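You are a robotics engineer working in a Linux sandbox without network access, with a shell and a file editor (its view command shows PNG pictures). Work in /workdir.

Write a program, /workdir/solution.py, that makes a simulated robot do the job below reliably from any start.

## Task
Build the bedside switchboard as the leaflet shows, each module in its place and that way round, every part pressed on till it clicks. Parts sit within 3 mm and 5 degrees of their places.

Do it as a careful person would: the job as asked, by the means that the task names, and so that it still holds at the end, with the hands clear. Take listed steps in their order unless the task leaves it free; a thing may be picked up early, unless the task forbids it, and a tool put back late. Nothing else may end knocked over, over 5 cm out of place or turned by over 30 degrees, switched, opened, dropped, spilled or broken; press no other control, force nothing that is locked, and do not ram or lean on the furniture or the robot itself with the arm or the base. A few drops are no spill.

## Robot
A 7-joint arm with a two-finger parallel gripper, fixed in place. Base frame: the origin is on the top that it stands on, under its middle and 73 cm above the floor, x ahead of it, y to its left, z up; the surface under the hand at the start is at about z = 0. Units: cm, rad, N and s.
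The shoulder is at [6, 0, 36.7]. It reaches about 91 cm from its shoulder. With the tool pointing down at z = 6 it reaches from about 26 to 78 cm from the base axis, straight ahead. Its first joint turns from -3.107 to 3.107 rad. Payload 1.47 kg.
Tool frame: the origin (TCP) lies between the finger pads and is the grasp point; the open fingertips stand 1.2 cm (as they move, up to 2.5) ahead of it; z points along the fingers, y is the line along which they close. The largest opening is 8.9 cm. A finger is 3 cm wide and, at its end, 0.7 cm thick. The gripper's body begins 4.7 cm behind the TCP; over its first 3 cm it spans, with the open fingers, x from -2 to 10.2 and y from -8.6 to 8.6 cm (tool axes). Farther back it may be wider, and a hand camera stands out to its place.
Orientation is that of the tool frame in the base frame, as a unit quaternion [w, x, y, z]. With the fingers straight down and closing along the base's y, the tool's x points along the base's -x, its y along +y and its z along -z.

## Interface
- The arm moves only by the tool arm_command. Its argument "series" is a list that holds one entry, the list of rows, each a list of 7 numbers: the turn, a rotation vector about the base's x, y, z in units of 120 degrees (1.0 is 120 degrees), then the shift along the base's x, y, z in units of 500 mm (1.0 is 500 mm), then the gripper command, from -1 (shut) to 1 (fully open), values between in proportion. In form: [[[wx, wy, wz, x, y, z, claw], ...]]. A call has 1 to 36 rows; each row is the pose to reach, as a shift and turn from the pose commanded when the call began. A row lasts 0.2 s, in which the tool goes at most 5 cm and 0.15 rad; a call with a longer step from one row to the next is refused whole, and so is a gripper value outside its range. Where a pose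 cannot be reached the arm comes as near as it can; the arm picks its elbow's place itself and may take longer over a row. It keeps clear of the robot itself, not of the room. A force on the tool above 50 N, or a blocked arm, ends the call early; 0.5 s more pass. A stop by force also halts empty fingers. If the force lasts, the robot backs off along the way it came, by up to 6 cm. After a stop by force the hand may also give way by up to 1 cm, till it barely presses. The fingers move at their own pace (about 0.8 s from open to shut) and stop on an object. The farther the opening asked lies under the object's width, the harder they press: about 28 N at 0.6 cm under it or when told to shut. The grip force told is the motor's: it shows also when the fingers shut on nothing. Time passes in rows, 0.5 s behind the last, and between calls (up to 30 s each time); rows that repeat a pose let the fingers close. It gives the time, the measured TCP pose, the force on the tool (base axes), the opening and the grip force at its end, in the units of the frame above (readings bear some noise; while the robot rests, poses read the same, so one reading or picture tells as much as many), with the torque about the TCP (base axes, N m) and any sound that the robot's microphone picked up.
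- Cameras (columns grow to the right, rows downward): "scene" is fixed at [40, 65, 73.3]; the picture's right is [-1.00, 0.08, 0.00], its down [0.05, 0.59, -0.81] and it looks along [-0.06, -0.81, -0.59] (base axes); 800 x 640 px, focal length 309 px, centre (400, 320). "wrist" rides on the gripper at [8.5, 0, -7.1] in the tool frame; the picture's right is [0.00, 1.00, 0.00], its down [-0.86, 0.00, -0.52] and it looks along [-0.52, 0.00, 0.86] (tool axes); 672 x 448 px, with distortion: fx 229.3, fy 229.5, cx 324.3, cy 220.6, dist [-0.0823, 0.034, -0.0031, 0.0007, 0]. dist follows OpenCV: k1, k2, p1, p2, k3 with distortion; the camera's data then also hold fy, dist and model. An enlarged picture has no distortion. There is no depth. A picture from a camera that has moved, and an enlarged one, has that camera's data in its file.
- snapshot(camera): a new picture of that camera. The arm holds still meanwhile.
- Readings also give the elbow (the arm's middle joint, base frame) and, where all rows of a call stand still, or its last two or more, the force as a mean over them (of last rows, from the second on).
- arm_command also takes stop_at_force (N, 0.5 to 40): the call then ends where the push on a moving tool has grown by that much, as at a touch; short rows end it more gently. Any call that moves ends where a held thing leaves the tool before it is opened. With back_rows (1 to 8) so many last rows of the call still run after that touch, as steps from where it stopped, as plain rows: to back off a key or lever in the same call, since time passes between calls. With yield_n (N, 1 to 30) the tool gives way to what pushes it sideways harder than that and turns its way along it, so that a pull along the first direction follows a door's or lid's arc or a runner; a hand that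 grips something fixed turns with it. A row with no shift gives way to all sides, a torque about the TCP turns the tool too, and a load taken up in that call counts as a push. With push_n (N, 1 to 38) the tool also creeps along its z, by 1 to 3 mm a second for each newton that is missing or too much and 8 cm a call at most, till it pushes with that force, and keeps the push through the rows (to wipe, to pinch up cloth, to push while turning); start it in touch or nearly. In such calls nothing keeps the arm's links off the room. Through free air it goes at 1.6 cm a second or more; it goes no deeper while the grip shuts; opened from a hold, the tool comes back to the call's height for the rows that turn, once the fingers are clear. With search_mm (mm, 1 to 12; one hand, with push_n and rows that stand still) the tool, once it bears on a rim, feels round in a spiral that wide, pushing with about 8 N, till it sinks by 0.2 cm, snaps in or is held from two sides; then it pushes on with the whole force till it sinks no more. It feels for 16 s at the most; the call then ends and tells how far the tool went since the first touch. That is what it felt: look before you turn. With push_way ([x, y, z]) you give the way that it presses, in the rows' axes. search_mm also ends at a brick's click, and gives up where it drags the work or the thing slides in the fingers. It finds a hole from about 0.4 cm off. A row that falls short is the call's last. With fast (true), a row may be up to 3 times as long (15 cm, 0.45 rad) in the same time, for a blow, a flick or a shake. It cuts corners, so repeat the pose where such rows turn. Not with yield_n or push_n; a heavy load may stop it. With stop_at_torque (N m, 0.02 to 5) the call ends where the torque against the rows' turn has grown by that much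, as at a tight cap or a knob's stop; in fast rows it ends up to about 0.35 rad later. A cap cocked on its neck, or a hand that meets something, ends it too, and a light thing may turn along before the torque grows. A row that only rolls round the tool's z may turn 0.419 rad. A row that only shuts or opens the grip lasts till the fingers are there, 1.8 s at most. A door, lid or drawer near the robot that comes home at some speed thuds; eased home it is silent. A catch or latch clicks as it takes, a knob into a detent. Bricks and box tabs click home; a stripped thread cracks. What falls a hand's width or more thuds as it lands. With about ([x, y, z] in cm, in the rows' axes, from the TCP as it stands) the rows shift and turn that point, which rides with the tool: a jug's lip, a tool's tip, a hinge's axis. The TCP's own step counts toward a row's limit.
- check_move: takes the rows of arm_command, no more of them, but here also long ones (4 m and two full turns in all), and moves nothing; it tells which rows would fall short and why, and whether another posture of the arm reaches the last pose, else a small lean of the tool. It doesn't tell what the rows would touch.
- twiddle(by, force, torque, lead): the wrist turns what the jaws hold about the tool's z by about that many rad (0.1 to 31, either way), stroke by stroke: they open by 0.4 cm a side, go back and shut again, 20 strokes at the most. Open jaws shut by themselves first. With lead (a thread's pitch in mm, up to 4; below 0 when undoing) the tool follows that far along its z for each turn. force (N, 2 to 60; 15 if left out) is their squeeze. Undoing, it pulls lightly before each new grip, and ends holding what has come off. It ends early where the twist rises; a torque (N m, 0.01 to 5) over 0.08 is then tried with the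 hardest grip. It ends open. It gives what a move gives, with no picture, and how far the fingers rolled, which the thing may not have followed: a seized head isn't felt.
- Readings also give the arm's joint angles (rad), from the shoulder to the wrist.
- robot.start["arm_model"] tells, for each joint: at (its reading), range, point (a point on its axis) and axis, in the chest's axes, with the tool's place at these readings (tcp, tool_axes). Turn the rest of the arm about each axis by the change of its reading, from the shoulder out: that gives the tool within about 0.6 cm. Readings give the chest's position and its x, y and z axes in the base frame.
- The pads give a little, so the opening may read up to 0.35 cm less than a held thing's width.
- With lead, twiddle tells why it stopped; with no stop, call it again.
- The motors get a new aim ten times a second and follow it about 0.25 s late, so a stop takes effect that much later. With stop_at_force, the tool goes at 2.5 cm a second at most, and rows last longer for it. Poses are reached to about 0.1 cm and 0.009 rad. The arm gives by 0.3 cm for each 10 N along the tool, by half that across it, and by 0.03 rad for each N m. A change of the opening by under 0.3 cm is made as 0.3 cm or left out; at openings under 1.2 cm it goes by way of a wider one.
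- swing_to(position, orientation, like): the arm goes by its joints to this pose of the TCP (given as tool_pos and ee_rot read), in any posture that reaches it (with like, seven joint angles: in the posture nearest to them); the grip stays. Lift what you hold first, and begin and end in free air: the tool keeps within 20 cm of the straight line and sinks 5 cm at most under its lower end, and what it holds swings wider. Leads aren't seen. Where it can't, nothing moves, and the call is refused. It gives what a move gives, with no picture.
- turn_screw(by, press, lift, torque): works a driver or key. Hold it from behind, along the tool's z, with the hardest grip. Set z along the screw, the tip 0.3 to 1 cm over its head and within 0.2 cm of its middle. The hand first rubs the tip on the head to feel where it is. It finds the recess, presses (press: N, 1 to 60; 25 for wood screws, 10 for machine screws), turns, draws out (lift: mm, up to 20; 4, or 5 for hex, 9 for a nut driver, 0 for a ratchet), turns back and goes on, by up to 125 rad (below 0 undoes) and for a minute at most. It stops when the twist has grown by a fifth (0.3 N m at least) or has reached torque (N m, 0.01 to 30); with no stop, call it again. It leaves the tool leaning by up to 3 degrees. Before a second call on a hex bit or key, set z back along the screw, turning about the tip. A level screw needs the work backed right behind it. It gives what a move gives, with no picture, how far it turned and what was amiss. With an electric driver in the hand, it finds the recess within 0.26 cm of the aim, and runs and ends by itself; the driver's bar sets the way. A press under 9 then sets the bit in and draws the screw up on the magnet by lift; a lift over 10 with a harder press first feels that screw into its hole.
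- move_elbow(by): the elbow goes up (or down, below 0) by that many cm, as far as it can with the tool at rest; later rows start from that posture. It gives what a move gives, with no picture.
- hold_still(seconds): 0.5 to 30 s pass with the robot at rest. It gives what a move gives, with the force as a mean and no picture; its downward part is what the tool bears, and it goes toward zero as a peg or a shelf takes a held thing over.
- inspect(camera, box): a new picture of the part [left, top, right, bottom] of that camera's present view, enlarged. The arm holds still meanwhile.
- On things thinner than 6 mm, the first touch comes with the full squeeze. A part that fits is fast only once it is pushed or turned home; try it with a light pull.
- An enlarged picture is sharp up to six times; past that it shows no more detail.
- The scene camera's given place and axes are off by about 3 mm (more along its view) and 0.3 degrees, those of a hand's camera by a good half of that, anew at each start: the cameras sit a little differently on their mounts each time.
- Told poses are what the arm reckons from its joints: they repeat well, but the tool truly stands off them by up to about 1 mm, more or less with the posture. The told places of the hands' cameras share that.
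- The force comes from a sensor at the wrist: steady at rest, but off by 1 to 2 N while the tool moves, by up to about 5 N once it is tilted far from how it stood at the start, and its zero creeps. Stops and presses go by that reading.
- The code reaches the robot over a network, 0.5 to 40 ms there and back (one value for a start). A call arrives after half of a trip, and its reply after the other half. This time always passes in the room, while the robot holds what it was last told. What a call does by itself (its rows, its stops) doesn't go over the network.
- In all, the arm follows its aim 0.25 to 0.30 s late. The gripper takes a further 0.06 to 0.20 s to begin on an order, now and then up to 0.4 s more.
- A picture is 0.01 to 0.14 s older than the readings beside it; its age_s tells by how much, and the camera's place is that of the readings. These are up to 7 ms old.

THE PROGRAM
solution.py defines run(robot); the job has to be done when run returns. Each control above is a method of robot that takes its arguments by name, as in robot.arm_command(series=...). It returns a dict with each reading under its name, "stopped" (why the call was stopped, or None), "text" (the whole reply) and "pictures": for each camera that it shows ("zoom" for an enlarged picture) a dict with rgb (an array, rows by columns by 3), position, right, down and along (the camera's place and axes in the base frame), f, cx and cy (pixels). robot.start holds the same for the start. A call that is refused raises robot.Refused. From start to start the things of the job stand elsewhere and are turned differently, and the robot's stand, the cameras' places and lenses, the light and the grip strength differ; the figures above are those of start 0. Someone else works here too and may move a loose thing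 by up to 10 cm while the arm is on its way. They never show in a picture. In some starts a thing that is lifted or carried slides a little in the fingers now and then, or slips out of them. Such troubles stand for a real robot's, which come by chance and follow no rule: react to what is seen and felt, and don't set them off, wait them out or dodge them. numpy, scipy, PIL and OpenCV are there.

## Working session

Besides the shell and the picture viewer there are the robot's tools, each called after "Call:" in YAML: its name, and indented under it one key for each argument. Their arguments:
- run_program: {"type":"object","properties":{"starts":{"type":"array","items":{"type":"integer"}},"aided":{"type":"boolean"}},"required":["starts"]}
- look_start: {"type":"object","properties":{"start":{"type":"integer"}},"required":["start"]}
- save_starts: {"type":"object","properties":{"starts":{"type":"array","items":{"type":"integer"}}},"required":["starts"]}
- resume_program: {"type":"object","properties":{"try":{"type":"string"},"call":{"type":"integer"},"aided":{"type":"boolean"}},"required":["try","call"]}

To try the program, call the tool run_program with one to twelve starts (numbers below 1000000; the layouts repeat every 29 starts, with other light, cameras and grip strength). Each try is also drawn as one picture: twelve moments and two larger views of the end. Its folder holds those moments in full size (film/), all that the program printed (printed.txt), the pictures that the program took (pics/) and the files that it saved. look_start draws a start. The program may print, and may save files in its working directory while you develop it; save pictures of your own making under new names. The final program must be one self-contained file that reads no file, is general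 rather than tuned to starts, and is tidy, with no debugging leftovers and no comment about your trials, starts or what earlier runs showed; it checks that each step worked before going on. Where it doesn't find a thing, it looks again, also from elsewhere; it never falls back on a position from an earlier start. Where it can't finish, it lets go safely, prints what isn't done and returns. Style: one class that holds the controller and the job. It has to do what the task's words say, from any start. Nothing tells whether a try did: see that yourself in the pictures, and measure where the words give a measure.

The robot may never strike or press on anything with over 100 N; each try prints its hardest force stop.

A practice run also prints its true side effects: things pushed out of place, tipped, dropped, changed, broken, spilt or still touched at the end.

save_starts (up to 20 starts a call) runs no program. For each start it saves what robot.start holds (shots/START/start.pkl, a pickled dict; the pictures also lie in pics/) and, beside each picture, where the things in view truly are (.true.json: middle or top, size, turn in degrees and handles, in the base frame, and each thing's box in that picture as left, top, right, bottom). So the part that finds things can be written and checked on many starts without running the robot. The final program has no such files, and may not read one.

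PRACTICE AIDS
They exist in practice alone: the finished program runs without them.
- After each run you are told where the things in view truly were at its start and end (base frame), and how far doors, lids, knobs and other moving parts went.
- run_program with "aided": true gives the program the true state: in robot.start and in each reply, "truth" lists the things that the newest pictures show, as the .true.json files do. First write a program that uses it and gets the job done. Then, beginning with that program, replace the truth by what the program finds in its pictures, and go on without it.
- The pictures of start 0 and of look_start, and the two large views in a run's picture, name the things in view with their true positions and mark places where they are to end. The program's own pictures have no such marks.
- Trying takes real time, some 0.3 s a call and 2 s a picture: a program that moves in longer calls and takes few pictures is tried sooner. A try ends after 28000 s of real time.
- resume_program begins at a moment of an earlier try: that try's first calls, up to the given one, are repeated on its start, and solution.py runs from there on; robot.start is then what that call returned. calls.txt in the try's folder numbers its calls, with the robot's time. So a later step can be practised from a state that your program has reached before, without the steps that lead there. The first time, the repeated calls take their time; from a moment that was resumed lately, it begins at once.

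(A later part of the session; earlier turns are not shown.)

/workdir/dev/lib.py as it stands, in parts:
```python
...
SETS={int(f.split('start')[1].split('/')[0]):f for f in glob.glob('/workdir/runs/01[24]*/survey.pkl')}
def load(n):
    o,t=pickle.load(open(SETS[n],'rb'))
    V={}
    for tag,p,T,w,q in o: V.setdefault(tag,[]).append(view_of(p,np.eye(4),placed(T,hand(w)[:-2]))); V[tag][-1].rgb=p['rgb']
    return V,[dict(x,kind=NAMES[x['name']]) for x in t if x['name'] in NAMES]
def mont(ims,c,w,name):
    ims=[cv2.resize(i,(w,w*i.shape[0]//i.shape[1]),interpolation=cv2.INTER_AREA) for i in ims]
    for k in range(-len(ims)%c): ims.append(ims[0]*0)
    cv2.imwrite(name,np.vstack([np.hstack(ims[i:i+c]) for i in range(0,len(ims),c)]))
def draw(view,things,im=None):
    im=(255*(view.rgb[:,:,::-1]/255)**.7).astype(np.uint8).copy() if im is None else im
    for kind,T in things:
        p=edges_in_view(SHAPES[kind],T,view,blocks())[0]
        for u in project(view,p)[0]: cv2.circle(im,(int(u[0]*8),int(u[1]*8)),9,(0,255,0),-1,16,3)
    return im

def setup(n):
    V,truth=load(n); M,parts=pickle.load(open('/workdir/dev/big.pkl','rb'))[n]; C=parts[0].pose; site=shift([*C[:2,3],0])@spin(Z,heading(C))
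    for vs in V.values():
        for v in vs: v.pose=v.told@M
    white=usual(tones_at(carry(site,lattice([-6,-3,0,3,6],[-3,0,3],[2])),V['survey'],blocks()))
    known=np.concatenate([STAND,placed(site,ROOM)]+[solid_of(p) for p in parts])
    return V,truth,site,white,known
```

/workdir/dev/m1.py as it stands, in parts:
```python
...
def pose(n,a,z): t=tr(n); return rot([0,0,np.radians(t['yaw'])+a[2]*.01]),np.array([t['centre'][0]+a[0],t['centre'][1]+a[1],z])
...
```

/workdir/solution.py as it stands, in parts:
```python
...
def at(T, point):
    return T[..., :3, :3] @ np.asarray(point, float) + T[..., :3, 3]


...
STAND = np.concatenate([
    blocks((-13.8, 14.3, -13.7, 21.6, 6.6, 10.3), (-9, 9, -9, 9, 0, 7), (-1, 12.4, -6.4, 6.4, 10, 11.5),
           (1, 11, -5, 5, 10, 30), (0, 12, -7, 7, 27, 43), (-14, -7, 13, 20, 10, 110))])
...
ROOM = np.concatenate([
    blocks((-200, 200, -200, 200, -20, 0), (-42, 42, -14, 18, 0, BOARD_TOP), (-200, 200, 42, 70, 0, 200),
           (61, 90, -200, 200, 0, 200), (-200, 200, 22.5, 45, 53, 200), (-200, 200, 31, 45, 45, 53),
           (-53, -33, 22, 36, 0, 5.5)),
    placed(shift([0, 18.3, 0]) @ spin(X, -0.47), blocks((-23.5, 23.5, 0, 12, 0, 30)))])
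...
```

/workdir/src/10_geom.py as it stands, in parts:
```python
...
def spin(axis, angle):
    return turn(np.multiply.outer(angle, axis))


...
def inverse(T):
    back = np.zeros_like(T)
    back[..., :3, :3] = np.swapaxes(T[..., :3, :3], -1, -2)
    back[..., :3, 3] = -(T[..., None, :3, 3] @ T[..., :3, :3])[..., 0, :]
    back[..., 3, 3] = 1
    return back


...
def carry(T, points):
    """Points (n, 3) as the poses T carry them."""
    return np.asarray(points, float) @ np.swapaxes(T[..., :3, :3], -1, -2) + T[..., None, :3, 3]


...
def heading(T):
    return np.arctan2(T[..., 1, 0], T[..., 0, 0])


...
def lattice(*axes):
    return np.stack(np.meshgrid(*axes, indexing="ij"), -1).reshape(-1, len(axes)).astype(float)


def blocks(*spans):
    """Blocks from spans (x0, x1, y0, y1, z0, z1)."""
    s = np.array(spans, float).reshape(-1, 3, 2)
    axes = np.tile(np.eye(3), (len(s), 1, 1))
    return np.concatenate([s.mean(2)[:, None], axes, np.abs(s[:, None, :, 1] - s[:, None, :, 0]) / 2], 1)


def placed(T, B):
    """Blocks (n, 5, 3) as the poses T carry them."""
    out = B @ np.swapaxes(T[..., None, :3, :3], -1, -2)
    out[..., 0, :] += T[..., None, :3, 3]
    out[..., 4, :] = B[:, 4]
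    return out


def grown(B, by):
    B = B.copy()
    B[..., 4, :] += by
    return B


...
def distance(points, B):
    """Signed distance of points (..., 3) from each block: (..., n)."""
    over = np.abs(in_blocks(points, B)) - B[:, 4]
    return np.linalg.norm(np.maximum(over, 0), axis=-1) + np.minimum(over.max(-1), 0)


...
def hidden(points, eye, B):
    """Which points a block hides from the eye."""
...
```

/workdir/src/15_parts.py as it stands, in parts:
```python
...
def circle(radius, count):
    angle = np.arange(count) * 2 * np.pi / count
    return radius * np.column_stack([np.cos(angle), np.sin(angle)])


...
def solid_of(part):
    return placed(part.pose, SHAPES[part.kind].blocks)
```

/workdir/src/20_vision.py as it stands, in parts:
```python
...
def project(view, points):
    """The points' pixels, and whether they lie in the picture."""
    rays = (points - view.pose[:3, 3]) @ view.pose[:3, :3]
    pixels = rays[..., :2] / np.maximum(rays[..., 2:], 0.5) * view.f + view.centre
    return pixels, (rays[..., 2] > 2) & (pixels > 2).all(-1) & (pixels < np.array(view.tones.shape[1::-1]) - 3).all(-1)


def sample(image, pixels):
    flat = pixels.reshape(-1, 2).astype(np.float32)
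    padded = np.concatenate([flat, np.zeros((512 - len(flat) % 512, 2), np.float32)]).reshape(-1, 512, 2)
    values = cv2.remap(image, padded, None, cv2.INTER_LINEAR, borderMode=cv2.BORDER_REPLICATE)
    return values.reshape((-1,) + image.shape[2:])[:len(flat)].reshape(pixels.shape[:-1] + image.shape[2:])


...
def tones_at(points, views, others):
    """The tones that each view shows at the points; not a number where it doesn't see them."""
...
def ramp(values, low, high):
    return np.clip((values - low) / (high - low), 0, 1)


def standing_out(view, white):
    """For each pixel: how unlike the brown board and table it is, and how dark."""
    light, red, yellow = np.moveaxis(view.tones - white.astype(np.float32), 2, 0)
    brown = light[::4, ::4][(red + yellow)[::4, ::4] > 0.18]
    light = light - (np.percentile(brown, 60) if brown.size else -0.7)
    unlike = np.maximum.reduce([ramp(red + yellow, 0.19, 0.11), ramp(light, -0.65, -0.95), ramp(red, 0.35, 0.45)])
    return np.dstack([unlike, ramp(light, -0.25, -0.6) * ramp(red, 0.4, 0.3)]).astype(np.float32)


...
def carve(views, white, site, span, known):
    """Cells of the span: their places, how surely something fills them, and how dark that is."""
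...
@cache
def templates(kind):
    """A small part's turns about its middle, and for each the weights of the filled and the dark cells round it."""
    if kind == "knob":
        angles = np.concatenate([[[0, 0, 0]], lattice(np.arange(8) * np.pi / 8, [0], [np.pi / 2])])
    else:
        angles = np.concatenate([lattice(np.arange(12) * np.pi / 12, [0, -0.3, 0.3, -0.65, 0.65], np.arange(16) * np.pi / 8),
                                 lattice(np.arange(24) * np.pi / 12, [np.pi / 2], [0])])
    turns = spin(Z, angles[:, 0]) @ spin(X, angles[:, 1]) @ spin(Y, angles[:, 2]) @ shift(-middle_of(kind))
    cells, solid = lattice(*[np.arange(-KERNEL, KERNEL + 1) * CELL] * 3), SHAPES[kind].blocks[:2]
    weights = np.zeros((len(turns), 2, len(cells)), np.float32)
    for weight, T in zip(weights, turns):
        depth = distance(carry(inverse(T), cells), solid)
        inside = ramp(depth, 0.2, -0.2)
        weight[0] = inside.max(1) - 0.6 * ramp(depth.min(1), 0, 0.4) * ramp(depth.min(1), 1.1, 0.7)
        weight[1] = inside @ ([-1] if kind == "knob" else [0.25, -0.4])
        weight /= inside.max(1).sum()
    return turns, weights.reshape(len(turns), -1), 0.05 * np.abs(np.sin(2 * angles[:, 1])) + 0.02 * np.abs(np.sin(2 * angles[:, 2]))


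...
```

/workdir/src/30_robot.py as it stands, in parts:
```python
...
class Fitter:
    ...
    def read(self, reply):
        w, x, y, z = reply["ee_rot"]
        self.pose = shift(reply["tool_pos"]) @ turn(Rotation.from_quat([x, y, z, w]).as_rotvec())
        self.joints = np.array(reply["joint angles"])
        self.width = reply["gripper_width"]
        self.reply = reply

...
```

```bash
cd /workdir; cat dev/lib.py dev/t_big.py dev/t_small.py dev/collect_tail.py dev/guard.py; cat /tmp/mock.py
```

```text
import glob,pickle,time,sys
for _f in sorted(glob.glob('/workdir/src/[0-9]*.py')): exec(compile(open(_f).read(),_f,'exec'))
np.set_printoptions(suppress=True,precision=2,linewidth=200)
NAMES={'surface case':'case','grid frame':'grid','cover plate':'cover','indicator module':'indicator','white switch module':'switch','dimmer module':'dimmer','fan regulator module':'fan','three-pin module':'socket','red switch module':'red','charger module':'charger','blank module':'blank','small knob':'knob'}
SETS={int(f.split('start')[1].split('/')[0]):f for f in glob.glob('/workdir/runs/01[24]*/survey.pkl')}
def load(n):
    o,t=pickle.load(open(SETS[n],'rb'))
    V={}
    for tag,p,T,w,q in o: V.setdefault(tag,[]).append(view_of(p,np.eye(4),placed(T,hand(w)[:-2]))); V[tag][-1].rgb=p['rgb']
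    return V,[dict(x,kind=NAMES[x['name']]) for x in t if x['name'] in NAMES]
def mont(ims,c,w,name):
    ims=[cv2.resize(i,(w,w*i.shape[0]//i.shape[1]),interpolation=cv2.INTER_AREA) for i in ims]
    for k in range(-len(ims)%c): ims.append(ims[0]*0)
    cv2.imwrite(name,np.vstack([np.hstack(ims[i:i+c]) for i in range(0,len(ims),c)]))
def draw(view,things,im=None):
    im=(255*(view.rgb[:,:,::-1]/255)**.7).astype(np.uint8).copy() if im is None else im
    for kind,T in things:
        p=edges_in_view(SHAPES[kind],T,view,blocks())[0]
        for u in project(view,p)[0]: cv2.circle(im,(int(u[0]*8),int(u[1]*8)),9,(0,255,0),-1,16,3)
    return im

def setup(n):
    V,truth=load(n); M,parts=pickle.load(open('/workdir/dev/big.pkl','rb'))[n]; C=parts[0].pose; site=shift([*C[:2,3],0])@spin(Z,heading(C))
    for vs in V.values():
        for v in vs: v.pose=v.told@M
    white=usual(tones_at(carry(site,lattice([-6,-3,0,3,6],[-3,0,3],[2])),V['survey'],blocks()))
    known=np.concatenate([STAND,placed(site,ROOM)]+[solid_of(p) for p in parts])
    return V,truth,site,white,known
from lib import *
out={}
for n in sorted(SETS):
    V,truth=load(n); t0=time.time()
    def err(kind,T):
        t=[x for x in truth if x['kind']==kind][0]
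        if T is None: return 'NONE'
        return '%s %.1f tilt %.1f z %.2f'%((T[:2,3]-t['centre'][:2]),np.degrees(wrapped(heading(T)-np.radians(t['yaw']))),np.degrees(np.arccos(min(1,T[2,2]))),T[2,3])
    C=find_case(V['over']); print(n,'case',err('case',C),round(time.time()-t0,1))
    if C is None: t=[x for x in truth if x['kind']=='case'][0]; C=shift([*t['centre'][:2],1.7])@spin(Z,np.radians(t['yaw']))
    C,m=fit(SHAPES['case'],C,V['survey'],blocks())
    site=shift([*C[:2,3],0])@spin(Z,heading(C))
    parts=[SimpleNamespace(kind='case',pose=C)]+[SimpleNamespace(kind=k,pose=find_plate(k,V['survey'],site,(-52,52,-26,20))) for k in ('grid','cover')]
    print(); parts=[p for p in parts if p.pose is not None]
    M=calibrate(parts,V['survey']); print('  mount',M[:3,3],np.degrees(rotation_vector(M)),round(time.time()-t0,1))
    for p in parts: print('   ',p.kind,err(p.kind,p.pose),round(fit(SHAPES[p.kind],p.pose,V['survey'],blocks(),(.12,))[1],2))
    out[n]=(M,parts)
pickle.dump(out,open('/workdir/dev/big.pkl','wb'))
from lib import *
import lib
lib.DEBUG=len(sys.argv)==2
res={}
for n in [int(a) for a in sys.argv[1:]] or sorted(SETS):
    V,truth,site,white,known=setup(n); t0=time.time()
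    F=find_small(V['survey'],white,site,(-54,54,-27,29,.2,6),known,['blank']*10+['socket','knob','knob'])
    print(n,len(F),round(time.time()-t0,1)); T=[t for t in truth if t['kind'] not in('case','grid','cover')]; o=[]
    for f in F:
        c=at(f.pose,middle_of(f.kind)); d=[np.linalg.norm(c-t['centre']) for t in T]; t=T[np.argmin(d)]; tilt=np.degrees(np.arccos(np.clip(f.pose[2,2],-1,1))); f.truth=t if min(d)<1 else None; t['got']=t.get('got') or min(d)<1
        bad=min(d)>.65 or (abs(tilt-t['tilt'])>5 and f.kind!='knob') or (f.kind!='blank')!=(t['kind'] in('knob','socket'))
        o.append('%s%s %.2f'%('!!' if bad else '',t['kind'][:3],f.match)+(' %s d%.1f t%.0f/%d %s'%(f.kind,min(d),tilt,t['tilt'],at(inverse(site),c)) if bad else ''))
        f.views=None
    print('   ',' | '.join(o)); m=[(t['kind'],at(inverse(site),t['centre']),t['tilt']) for t in T if not t.get('got')]
    if m: print('    MISSED',m)
    res[n]=F
if len(sys.argv)==1: pickle.dump(res,open('small.pkl','wb'))

import pickle
def run(robot):
    f=Fitter(robot); out=[]; truth={}
    raw=robot.inspect
    def insp(**k):
        r=raw(**k); f.last=r; return r
    log=[]
    def sw(**k):
        a=f.joints
        try: r=robot.swing_to(**k); log.append((a,np.array(k['like']),np.array(r['joint angles']))); return r
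        except robot.Refused as e: log.append((a,np.array(k['like']),None)); raise
    class R:
        Refused=robot.Refused; inspect=staticmethod(insp); swing_to=staticmethod(sw); arm_command=staticmethod(robot.arm_command)
    f.robot=R
    def shot(tag,pts):
        p=f.photo(pts); out.append((tag,p,f.pose,f.width,f.joints))
        for t in f.last.get('truth',[]):
            if 'size' in t: truth[(t['name'],tuple(np.round(t['centre'],0)))]=t
    def go(*a):
        try: f.look(*a); return True
        except RuntimeError as e: print('look failed',a,e); return False
    out_=f.pose[:3,3]*[1,1,0]; f.glide(shift(-unit(out_)*max(0,np.linalg.norm(out_)-36))@f.pose)
    go(np.array([38.,0,2]),np.array([-0.1,0,1]),46)
    shot('over',lattice([15,65],[-50,50],[2]))
    for t in robot.start['truth']:
        if 'size' in t: truth[(t['name'],tuple(np.round(t['centre'],0)))]=t
    def get(n): return [t for t in truth.values() if t['name']==n]
    if get('surface case'): c=get('surface case')[0]; S=shift([*c['centre'][:2],0])@spin(Z,np.radians(c['yaw']))
    else: c=get('cover plate')[0]; S=shift([*c['centre'][:2],0])@spin(Z,np.radians(c['yaw']))@shift([-27,2.5,0])
    f.room=np.concatenate([placed(S,ROOM),placed(S,blocks((-55,55,-30,30,0,8)))])
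    R3=S[:3,:3]
    for x in (0,-34,34):
        for side in ([0,0.1,1],[-.7,.35,1],[0,-.7,1],[.7,.35,1]):
            if go(at(S,[x,2,2]),R3@np.array(side,float),37):
                for y in (-11,14): shot('survey',carry(S,lattice([x-18,x+18],[y-13,y+13],[2])))
    print('survey done',f.reply['time'])
    if go(at(S,[0,26,13]),R3@np.array([0,-1,.9]),35): shot('leaflet',carry(S,[[-21,19,0],[21,19,0],[-21,23,8],[21,23,8]])); shot('leaflet',carry(S,[[-21,19,0],[21,19,0],[-21,33,27],[21,33,27]]))
    for t in get('indicator module')+[k for k in get('small knob') if k['tilt']>10]:
        P=np.array(t['centre'],float)
        for a in (0,2.1,4.2):
            if go(P,np.array([np.cos(a),np.sin(a),1.1]),22): shot(t['name'],P+lattice([-3,3],[-3,3],[-2,2]))
    rng=np.random.default_rng(int(abs(S[0,3]*100)))
    for k in range(8):
        try:
            q=np.array([rng.uniform(-.5,.5),rng.uniform(-.7,0),0,rng.uniform(2.2,2.9),rng.uniform(-3,3),rng.uniform(-1,.6),rng.uniform(-3,3)])
            T=arm(q[None])[0]
            if T[0,2,2]<0 and hand_clearance(T,hand(8.9),f.room,6)[0]>4 and arm_clearance(q[None],f.room)[0]>4: f.travel(q)
        except RuntimeError as e: pass
    pickle.dump(log,open('log.pkl','wb'))
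    pickle.dump((out,list(truth.values())),open('survey.pkl','wb'))
    print(len(out),len(truth),f.reply['time'])

import faulthandler,sys
faulthandler.dump_traceback_later(GUARD, exit=True, file=sys.__stderr__)
import pickle,json,sys,time
exec(open('/workdir/solution.py').read())
class Mock:
    class Refused(Exception): pass
    def __init__(s,n):
        s.start=pickle.load(open(f'/workdir/shots/{n}/start.pkl','rb')); s.start['truth']=json.load(open(f'/workdir/shots/{n}/pics/000_scene.true.json'))['things']; s.q=np.array(s.start['joint angles']); s.t=0; s.n=0
    def swing_to(s,position,orientation,like):
        s.t+=1+np.abs(s.q-like).max(); s.n+=1; s.q=np.array(like); return dict(tool_pos=position,ee_rot=orientation,gripper_width=8.88,stopped=None,time=s.t,**{'joint angles':like})
    def arm_command(s,series,**k):
        r=np.array(series[0][-1]); T=arm(s.q[None])[0][0]; N=turn(r[:3]*np.radians(120))@T; N[:3,3]=T[:3,3]+r[3:6]*50; q,ok=settle_joints(N[None],s.q[None]); x,y,z,w=Rotation.from_matrix(N[:3,:3]).as_quat()
        return s.swing_to(N[:3,3],[w,x,y,z],q[0])
    def inspect(s,camera,box): return dict(pictures=dict(zoom=box))
import os; os.chdir('/tmp')
for n in range(20):
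    t=time.time(); m=Mock(n); run(m); print(n,m.n,time.time()-t)
```

```bash
cd /workdir/dev; rm -f /tmp/*.jpg; cat > v1.py <<'E'
from lib import *
n=int(sys.argv[1]); V,truth,site,white,known=setup(n)
ims=[]
for i in [int(a) for a in sys.argv[2:]]:
    v=V['survey'][i]; s=standing_out(v,white)
    ims+= [draw(v,[]), (np.dstack([s[...,0],s[...,0],s[...,0]*(1-s[...,1])])*255).astype(np.uint8)]
mont(ims,4,500,'/tmp/a.jpg'); print(len(V['survey']),v.rgb.shape)
for t in truth: print(t['kind'],at(inverse(site),t['centre']),t['tilt'])
E
python3 v1.py 3 0 1 2 3 8 9 10 11
```

```text
24 (448, 672, 3)
grid [-28.16 -10.13   2.4 ] 0
indicator [-42.25  12.68   2.1 ] 83
switch [-43.65   4.28   1.8 ] 0
switch [16.05  9.94  2.8 ] 87
switch [26.15  9.84  2.8 ] 87
switch [-7.25 12.16  2.8 ] 87
dimmer [ 0.05 13.45  3.9 ] 0
fan [-13.36   0.26   2.8 ] 87
socket [ 5.05 15.35  3.4 ] 0
red [36.75 10.13  2.8 ] 87
charger [-29.55  15.97   2.8 ] 87
blank [-20.55   7.56   2.8 ] 87
cover [27.04 -2.56  2.5 ] 0
knob [  7.23 -15.95   0.9 ] 90
knob [ -7.16 -13.14   2.5 ] 0
case [ 0.04 -0.05  4.5 ] 0
```

View /tmp/a.jpg

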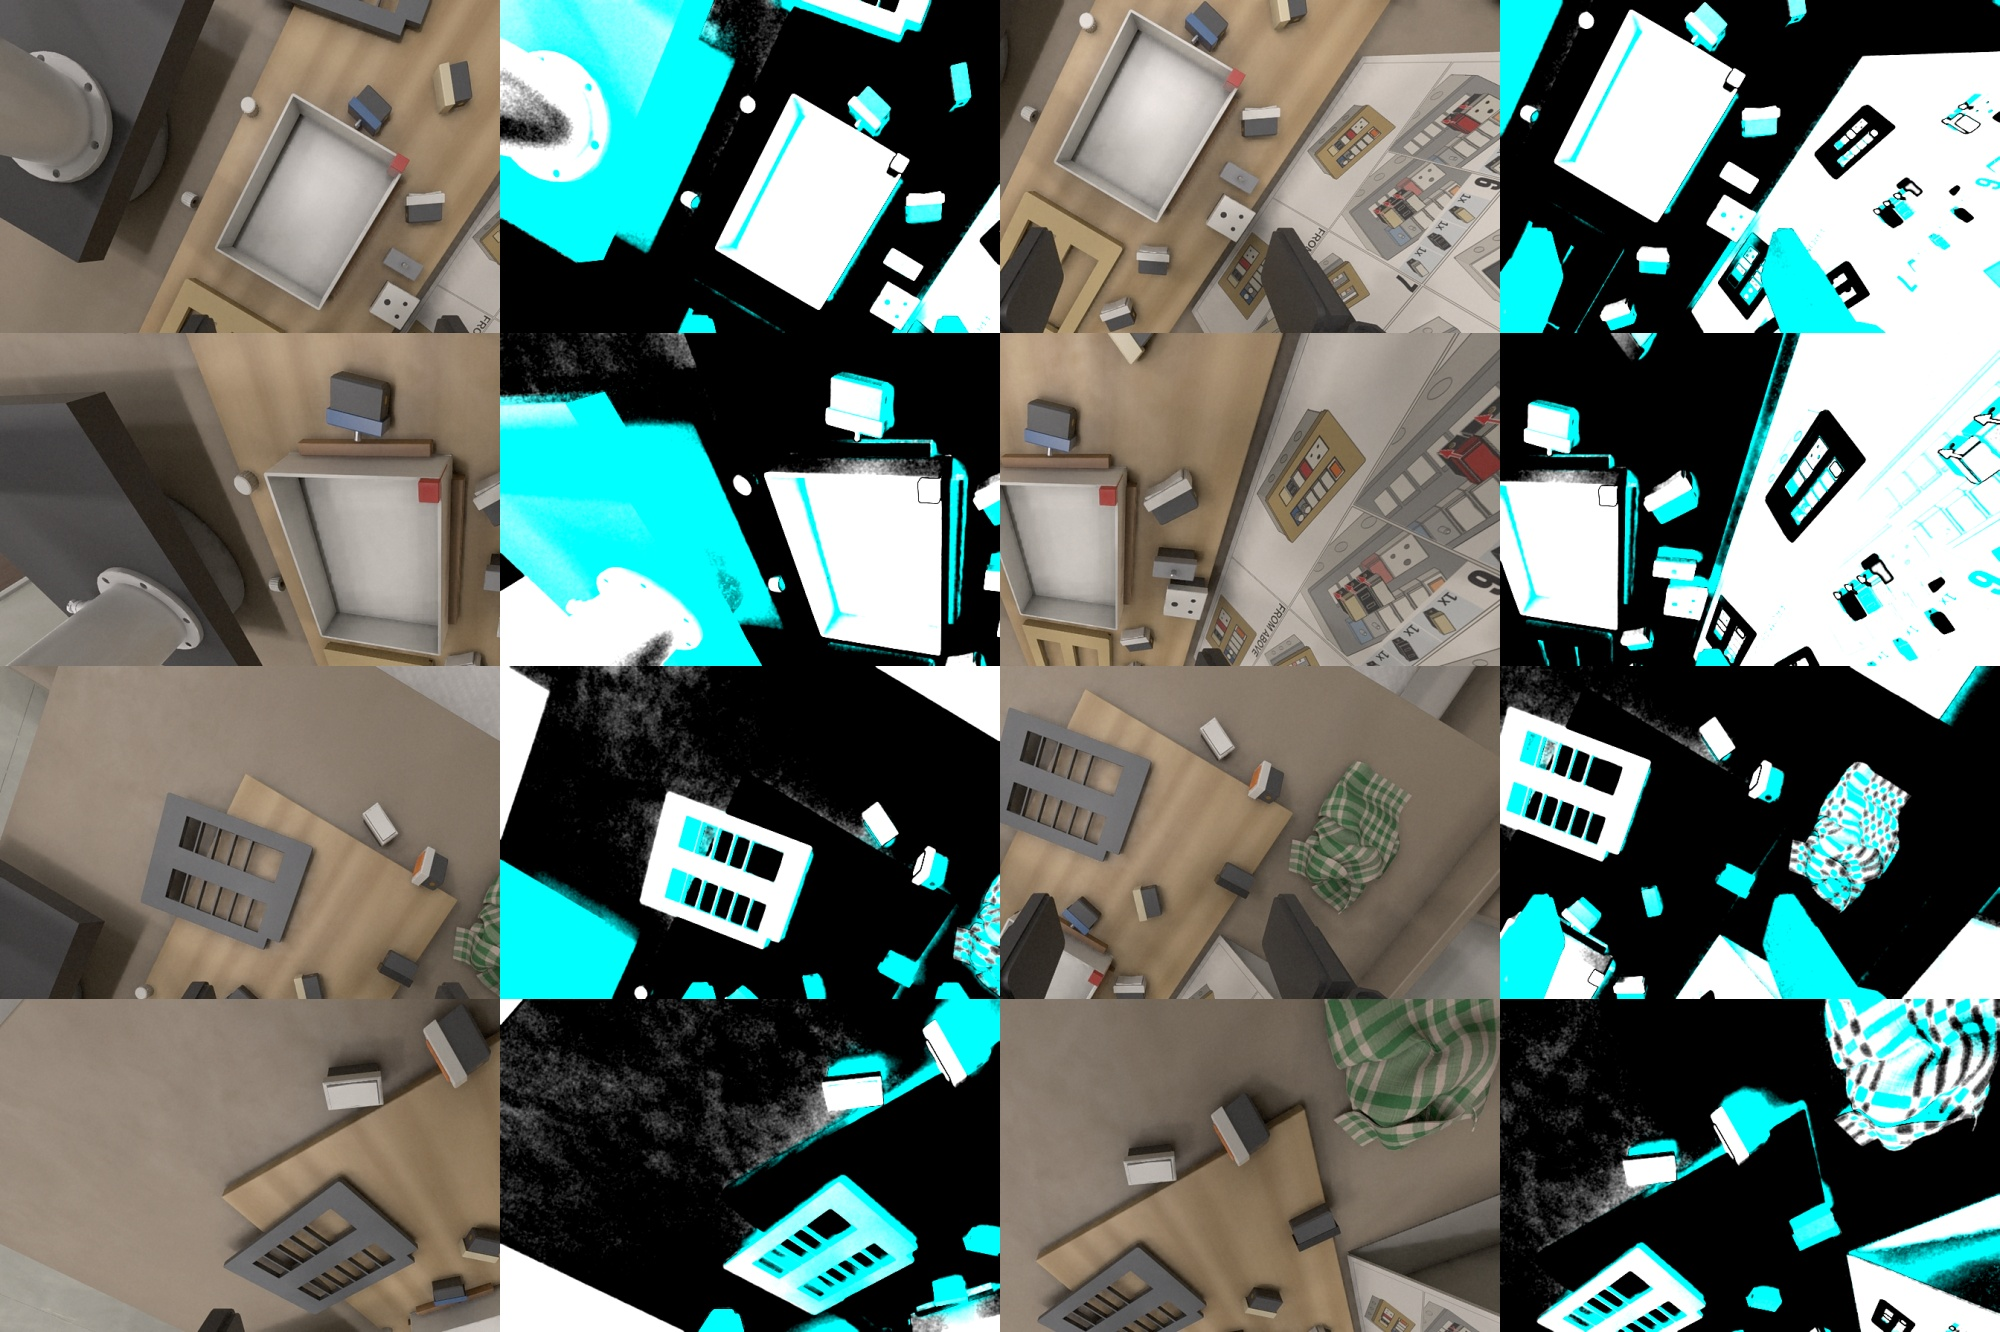

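```bash
cd /workdir/dev; rm -f /tmp/*.jpg; cat > v2.py <<'E'
from lib import *
ims=[]
for n in [int(a) for a in sys.argv[1:]]:
    V,truth,site,white,known=setup(n); t0=time.time()
    span=(-54,54,-27,29,.2,6)
    P,F,D=carve(V['survey'],white,site,span,grown(known,.15)); print(time.time()-t0)
    im=np.clip(F.sum(2)/8,0,1).T[::-1]; im=cv2.cvtColor(cv2.resize((im*255).astype(np.uint8),None,fx=3,fy=3,interpolation=0),8)
    for t in truth:
        c=at(inverse(site),t['centre']); cv2.circle(im,(int((c[0]+54)/.4*3),int((29-c[1])/.4*3)),3,(0,0,255),-1)
    ims.append(im)
mont(ims,2,810,'/tmp/a.jpg')
E
python3 v2.py 3 7 10 16 0 4
```

```text
1.5148746967315674
1.4071834087371826
1.4962692260742188
1.5073788166046143
1.491243839263916
1.5882024765014648
```

View /tmp/a.jpg

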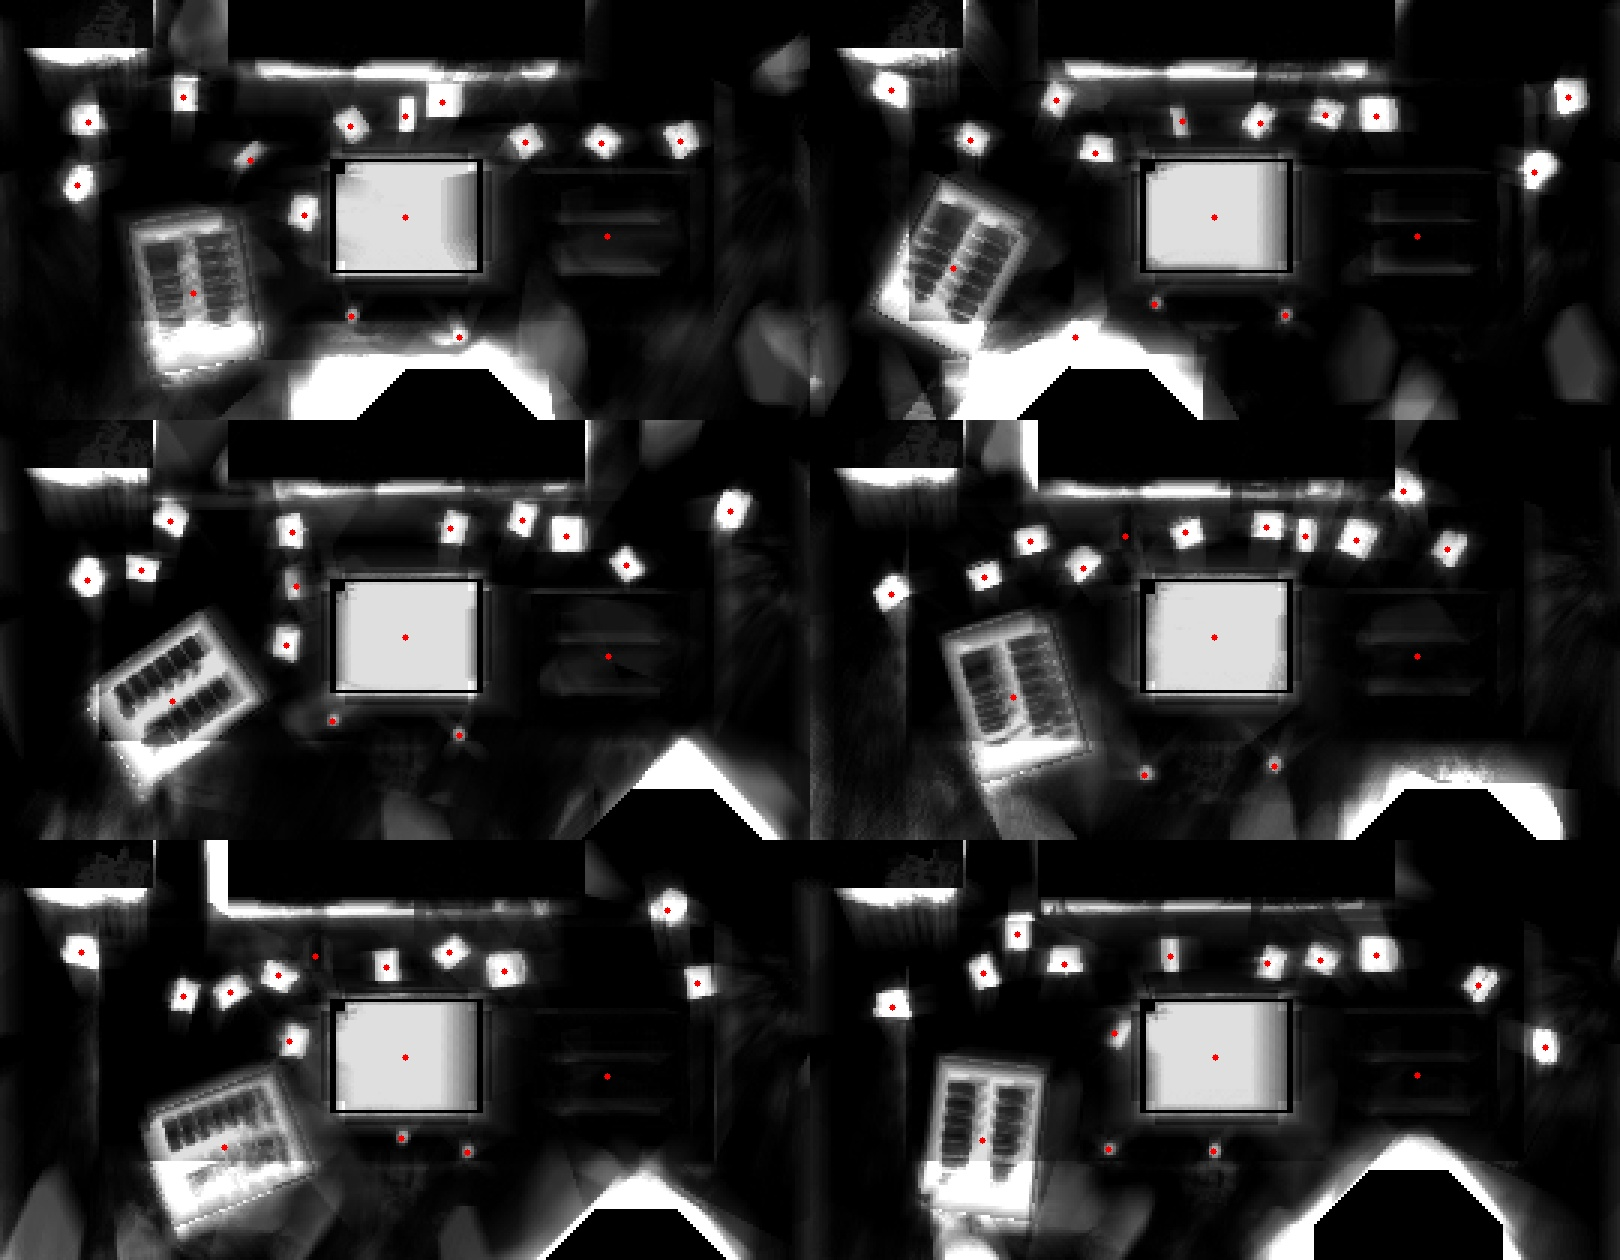

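```bash
cd /workdir/dev; cat > v3.py <<'E'
from lib import *
for n in sorted(SETS):
    V,truth,site,white,known=setup(n); M,parts=pickle.load(open('big.pkl','rb'))[n]
    cov=parts[2].pose; vs=V['survey']
    def st(P):
        t=(tones_at(P,vs,STAND)-white).reshape(-1,3); t=t[np.isfinite(t[:,0])]
        return np.percentile(np.c_[t,t[:,2]-1.6*t[:,1]],[3,50,97],axis=0).T.ravel() if len(t) else None
    print(n,'cover',st(carry(cov,lattice([-9,9],[-5,0,5],[1.6]))),'board',st(carry(site,lattice([-11,-3,3,11,16,22,30],[-12.5],[1.7]))))
    b=[t for t in truth if t['kind']=='blank' and t['tilt']<3]
    if b: print('     blank',st(b[0]['centre']+lattice([-.3,.3],[-.3,.3],[1.65])))
    if n in(3,7,16): print('     shadow',st(carry(spin(Z,heading(site)),lattice([-5,0,5],[14.5,16],[0]))))
E
python3 v3.py
```

```text
0 cover [-0.75 -0.47 -0.18  0.1   0.13  0.15  0.19  0.34  0.37  0.02  0.11  0.16] board [-0.85 -0.4  -0.18  0.14  0.15  0.2   0.2   0.26  0.32 -0.05  0.01  0.03]
     blank [-0.39 -0.18 -0.01  0.05  0.06  0.06  0.17  0.17  0.2   0.06  0.08  0.12]
3 cover [-0.53 -0.37 -0.18  0.09  0.14  0.15  0.18  0.35  0.37  0.03  0.1   0.14] board [-1.02 -0.59 -0.29  0.15  0.17  0.2   0.21  0.27  0.31 -0.06 -0.01  0.02]
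     shadow [-1.43 -1.2  -0.72  0.09  0.1   0.13  0.11  0.14  0.19 -0.06 -0.02  0.03]
4 cover [-0.84 -0.54 -0.27  0.09  0.14  0.15  0.19  0.34  0.37  0.02  0.12  0.15] board [-1.58 -0.43 -0.22  0.14  0.17  0.22  0.22  0.27  0.38 -0.02  0.01  0.04]
5 cover [-0.77 -0.4  -0.23  0.1   0.14  0.16  0.2   0.33  0.37  0.03  0.11  0.14] board [-1.3  -0.42 -0.21 -0.02  0.17  0.19 -0.04  0.24  0.33 -0.05 -0.02  0.03]
7 cover [-0.75 -0.35 -0.23  0.09  0.13  0.15  0.18  0.35  0.38  0.02  0.13  0.18] board [-0.98 -0.46 -0.26  0.13  0.16  0.2   0.23  0.27  0.33 -0.05  0.01  0.05]
     shadow [-2.44 -1.22 -0.66 -0.02  0.1   0.15 -0.04  0.12  0.2  -0.05 -0.02  0.02]
8 cover [-0.54 -0.33 -0.13  0.08  0.12  0.14  0.16  0.34  0.36  0.02  0.13  0.15] board [-0.82 -0.44 -0.16  0.06  0.16  0.19  0.09  0.24  0.31 -0.04 -0.    0.03]
     blank [-0.38 -0.08  0.05  0.05  0.06  0.07  0.16  0.17  0.21  0.08  0.08  0.11]
9 cover [-0.55 -0.29 -0.06  0.08  0.13  0.15  0.16  0.35  0.37  0.02  0.12  0.16] board [-1.11 -0.42 -0.18  0.15  0.17  0.21  0.22  0.26  0.32 -0.05 -0.01  0.03]
     blank [-0.68 -0.11  0.06  0.06  0.06  0.07  0.17  0.19  0.22  0.08  0.09  0.11]
10 cover [-0.79 -0.4  -0.16  0.1   0.13  0.15  0.21  0.32  0.36  0.04  0.11  0.15] board [-0.84 -0.39 -0.09  0.05  0.16  0.2   0.07  0.25  0.32 -0.05 -0.    0.02]
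12 cover [-0.73 -0.48 -0.18  0.09  0.13  0.15  0.2   0.34  0.37  0.03  0.12  0.16] board [-0.91 -0.41 -0.2   0.07  0.16  0.2   0.11  0.25  0.32 -0.04  0.    0.02]
13 cover [-0.59 -0.37 -0.17  0.09  0.13  0.15  0.18  0.33  0.37  0.03  0.11  0.17] board [-0.76 -0.48 -0.25  0.15  0.17  0.2   0.22  0.26  0.32 -0.05 -0.01  0.02]
16 cover [-0.65 -0.41 -0.11  0.09  0.13  0.15  0.18  0.34  0.37  0.02  0.11  0.16] board [-0.89 -0.43 -0.2   0.14  0.17  0.2   0.23  0.25  0.33 -0.05 -0.    0.02]
     blank [-0.27 -0.1  -0.02  0.05  0.06  0.07  0.17  0.19  0.2   0.07  0.09  0.11]
     shadow [-1.   -0.81 -0.55  0.08  0.1   0.11  0.07  0.12  0.16 -0.07 -0.03 -0.  ]
19 cover [-0.66 -0.49 -0.23  0.09  0.14  0.15  0.16  0.34  0.36  0.02  0.11  0.15] board [-1.15 -0.62 -0.26  0.14  0.17  0.19  0.21  0.25  0.31 -0.04 -0.01  0.02]
```

```bash
cd /workdir; python3 - <<'E'
s=open('src/20_vision.py').read()
a=s.index('def standing_out'); b=s.index('@cache\ndef templates')
s=s[:a]+'''def standing_out(view, white, known):
    """For each pixel: how unlike the brown board and table it is, how dark, and whether it misses the known blocks."""
    light, red, yellow = np.moveaxis(view.tones - white.astype(np.float32), 2, 0)
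    brown = light[::4, ::4][(red + yellow)[::4, ::4] > 0.18]
    light = light - (np.percentile(brown, 60) if brown.size else -0.7)
    unlike = np.maximum.reduce([ramp(red + yellow, 0.18, 0.11), ramp(yellow - 1.6 * red, 0.04, 0.075), ramp(red, 0.35, 0.45)])
    height, width = light.shape
    pixels = lattice(np.arange(3, height, 7), np.arange(3, width, 7))[:, ::-1]
    ends = carry(view.pose, 150 * np.column_stack([(pixels - view.centre) / view.f, np.ones(len(pixels))]))
    free = ~hidden(ends, view.pose[:3, 3], np.concatenate([known, view.in_front])).reshape(len(range(3, height, 7)), -1)
    free = cv2.resize(free.astype(np.float32), (width, height)) > 0.9
    return np.dstack([unlike, ramp(light, -0.25, -0.6) * ramp(red, 0.4, 0.3), free]).astype(np.float32)


CELL, KERNEL, STRAY = 0.4, 8, 3


def carve(views, white, site, span, known):
    """Cells of the span: their places, how surely something fills them, and how dark that is."""
    axes = [np.arange(low, high, CELL) for low, high in np.reshape(span, (3, 2))]
    cells = lattice(*axes)
    points = carry(site, cells).astype(np.float32)
    least, sums, count = np.ones(len(points)), np.zeros((len(points), 2)), np.zeros(len(points))
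    for view in views:
        pixels, inside = project(view, points)
        values = sample(standing_out(view, white, known), pixels[inside])
        inside[inside] = telling = values[:, 2] > 0.5
        least[inside] = np.minimum(least[inside], values[telling, 0])
        sums[inside] += values[telling, :2]
        count[inside] += 1
    mean = sums / np.maximum(count, 1)[:, None]
    filled = (0.55 * least + 0.45 * mean[:, 0]) * np.minimum(count / 2, 1) * (distance(cells, ROOM[1:2])[:, 0] > 0)
    size = [len(axis) for axis in axes]
    return points.reshape(size + [3]), filled.reshape(size), (filled * mean[:, 1]).reshape(size)


'''+s[b:]
open('src/20_vision.py','w').write(s)
s=open('dev/lib.py').read()
s=s.replace("known=np.concatenate([STAND,placed(site,ROOM)]+[solid_of(p) for p in parts])","known=np.concatenate([STAND,placed(site,np.concatenate([ROOM[-1:],blocks((-10,10,-7.5,7.5,1.7,6.5),(-53,-33,20,36,0,4))]))]+[solid_of(p) for p in parts[1:]])")
open('dev/lib.py','w').write(s)
E
cd dev; rm -f /tmp/*.jpg; python3 v2.py 3 7 10 16 0 4 5 8 >/dev/null
```

```text
(no output)
```

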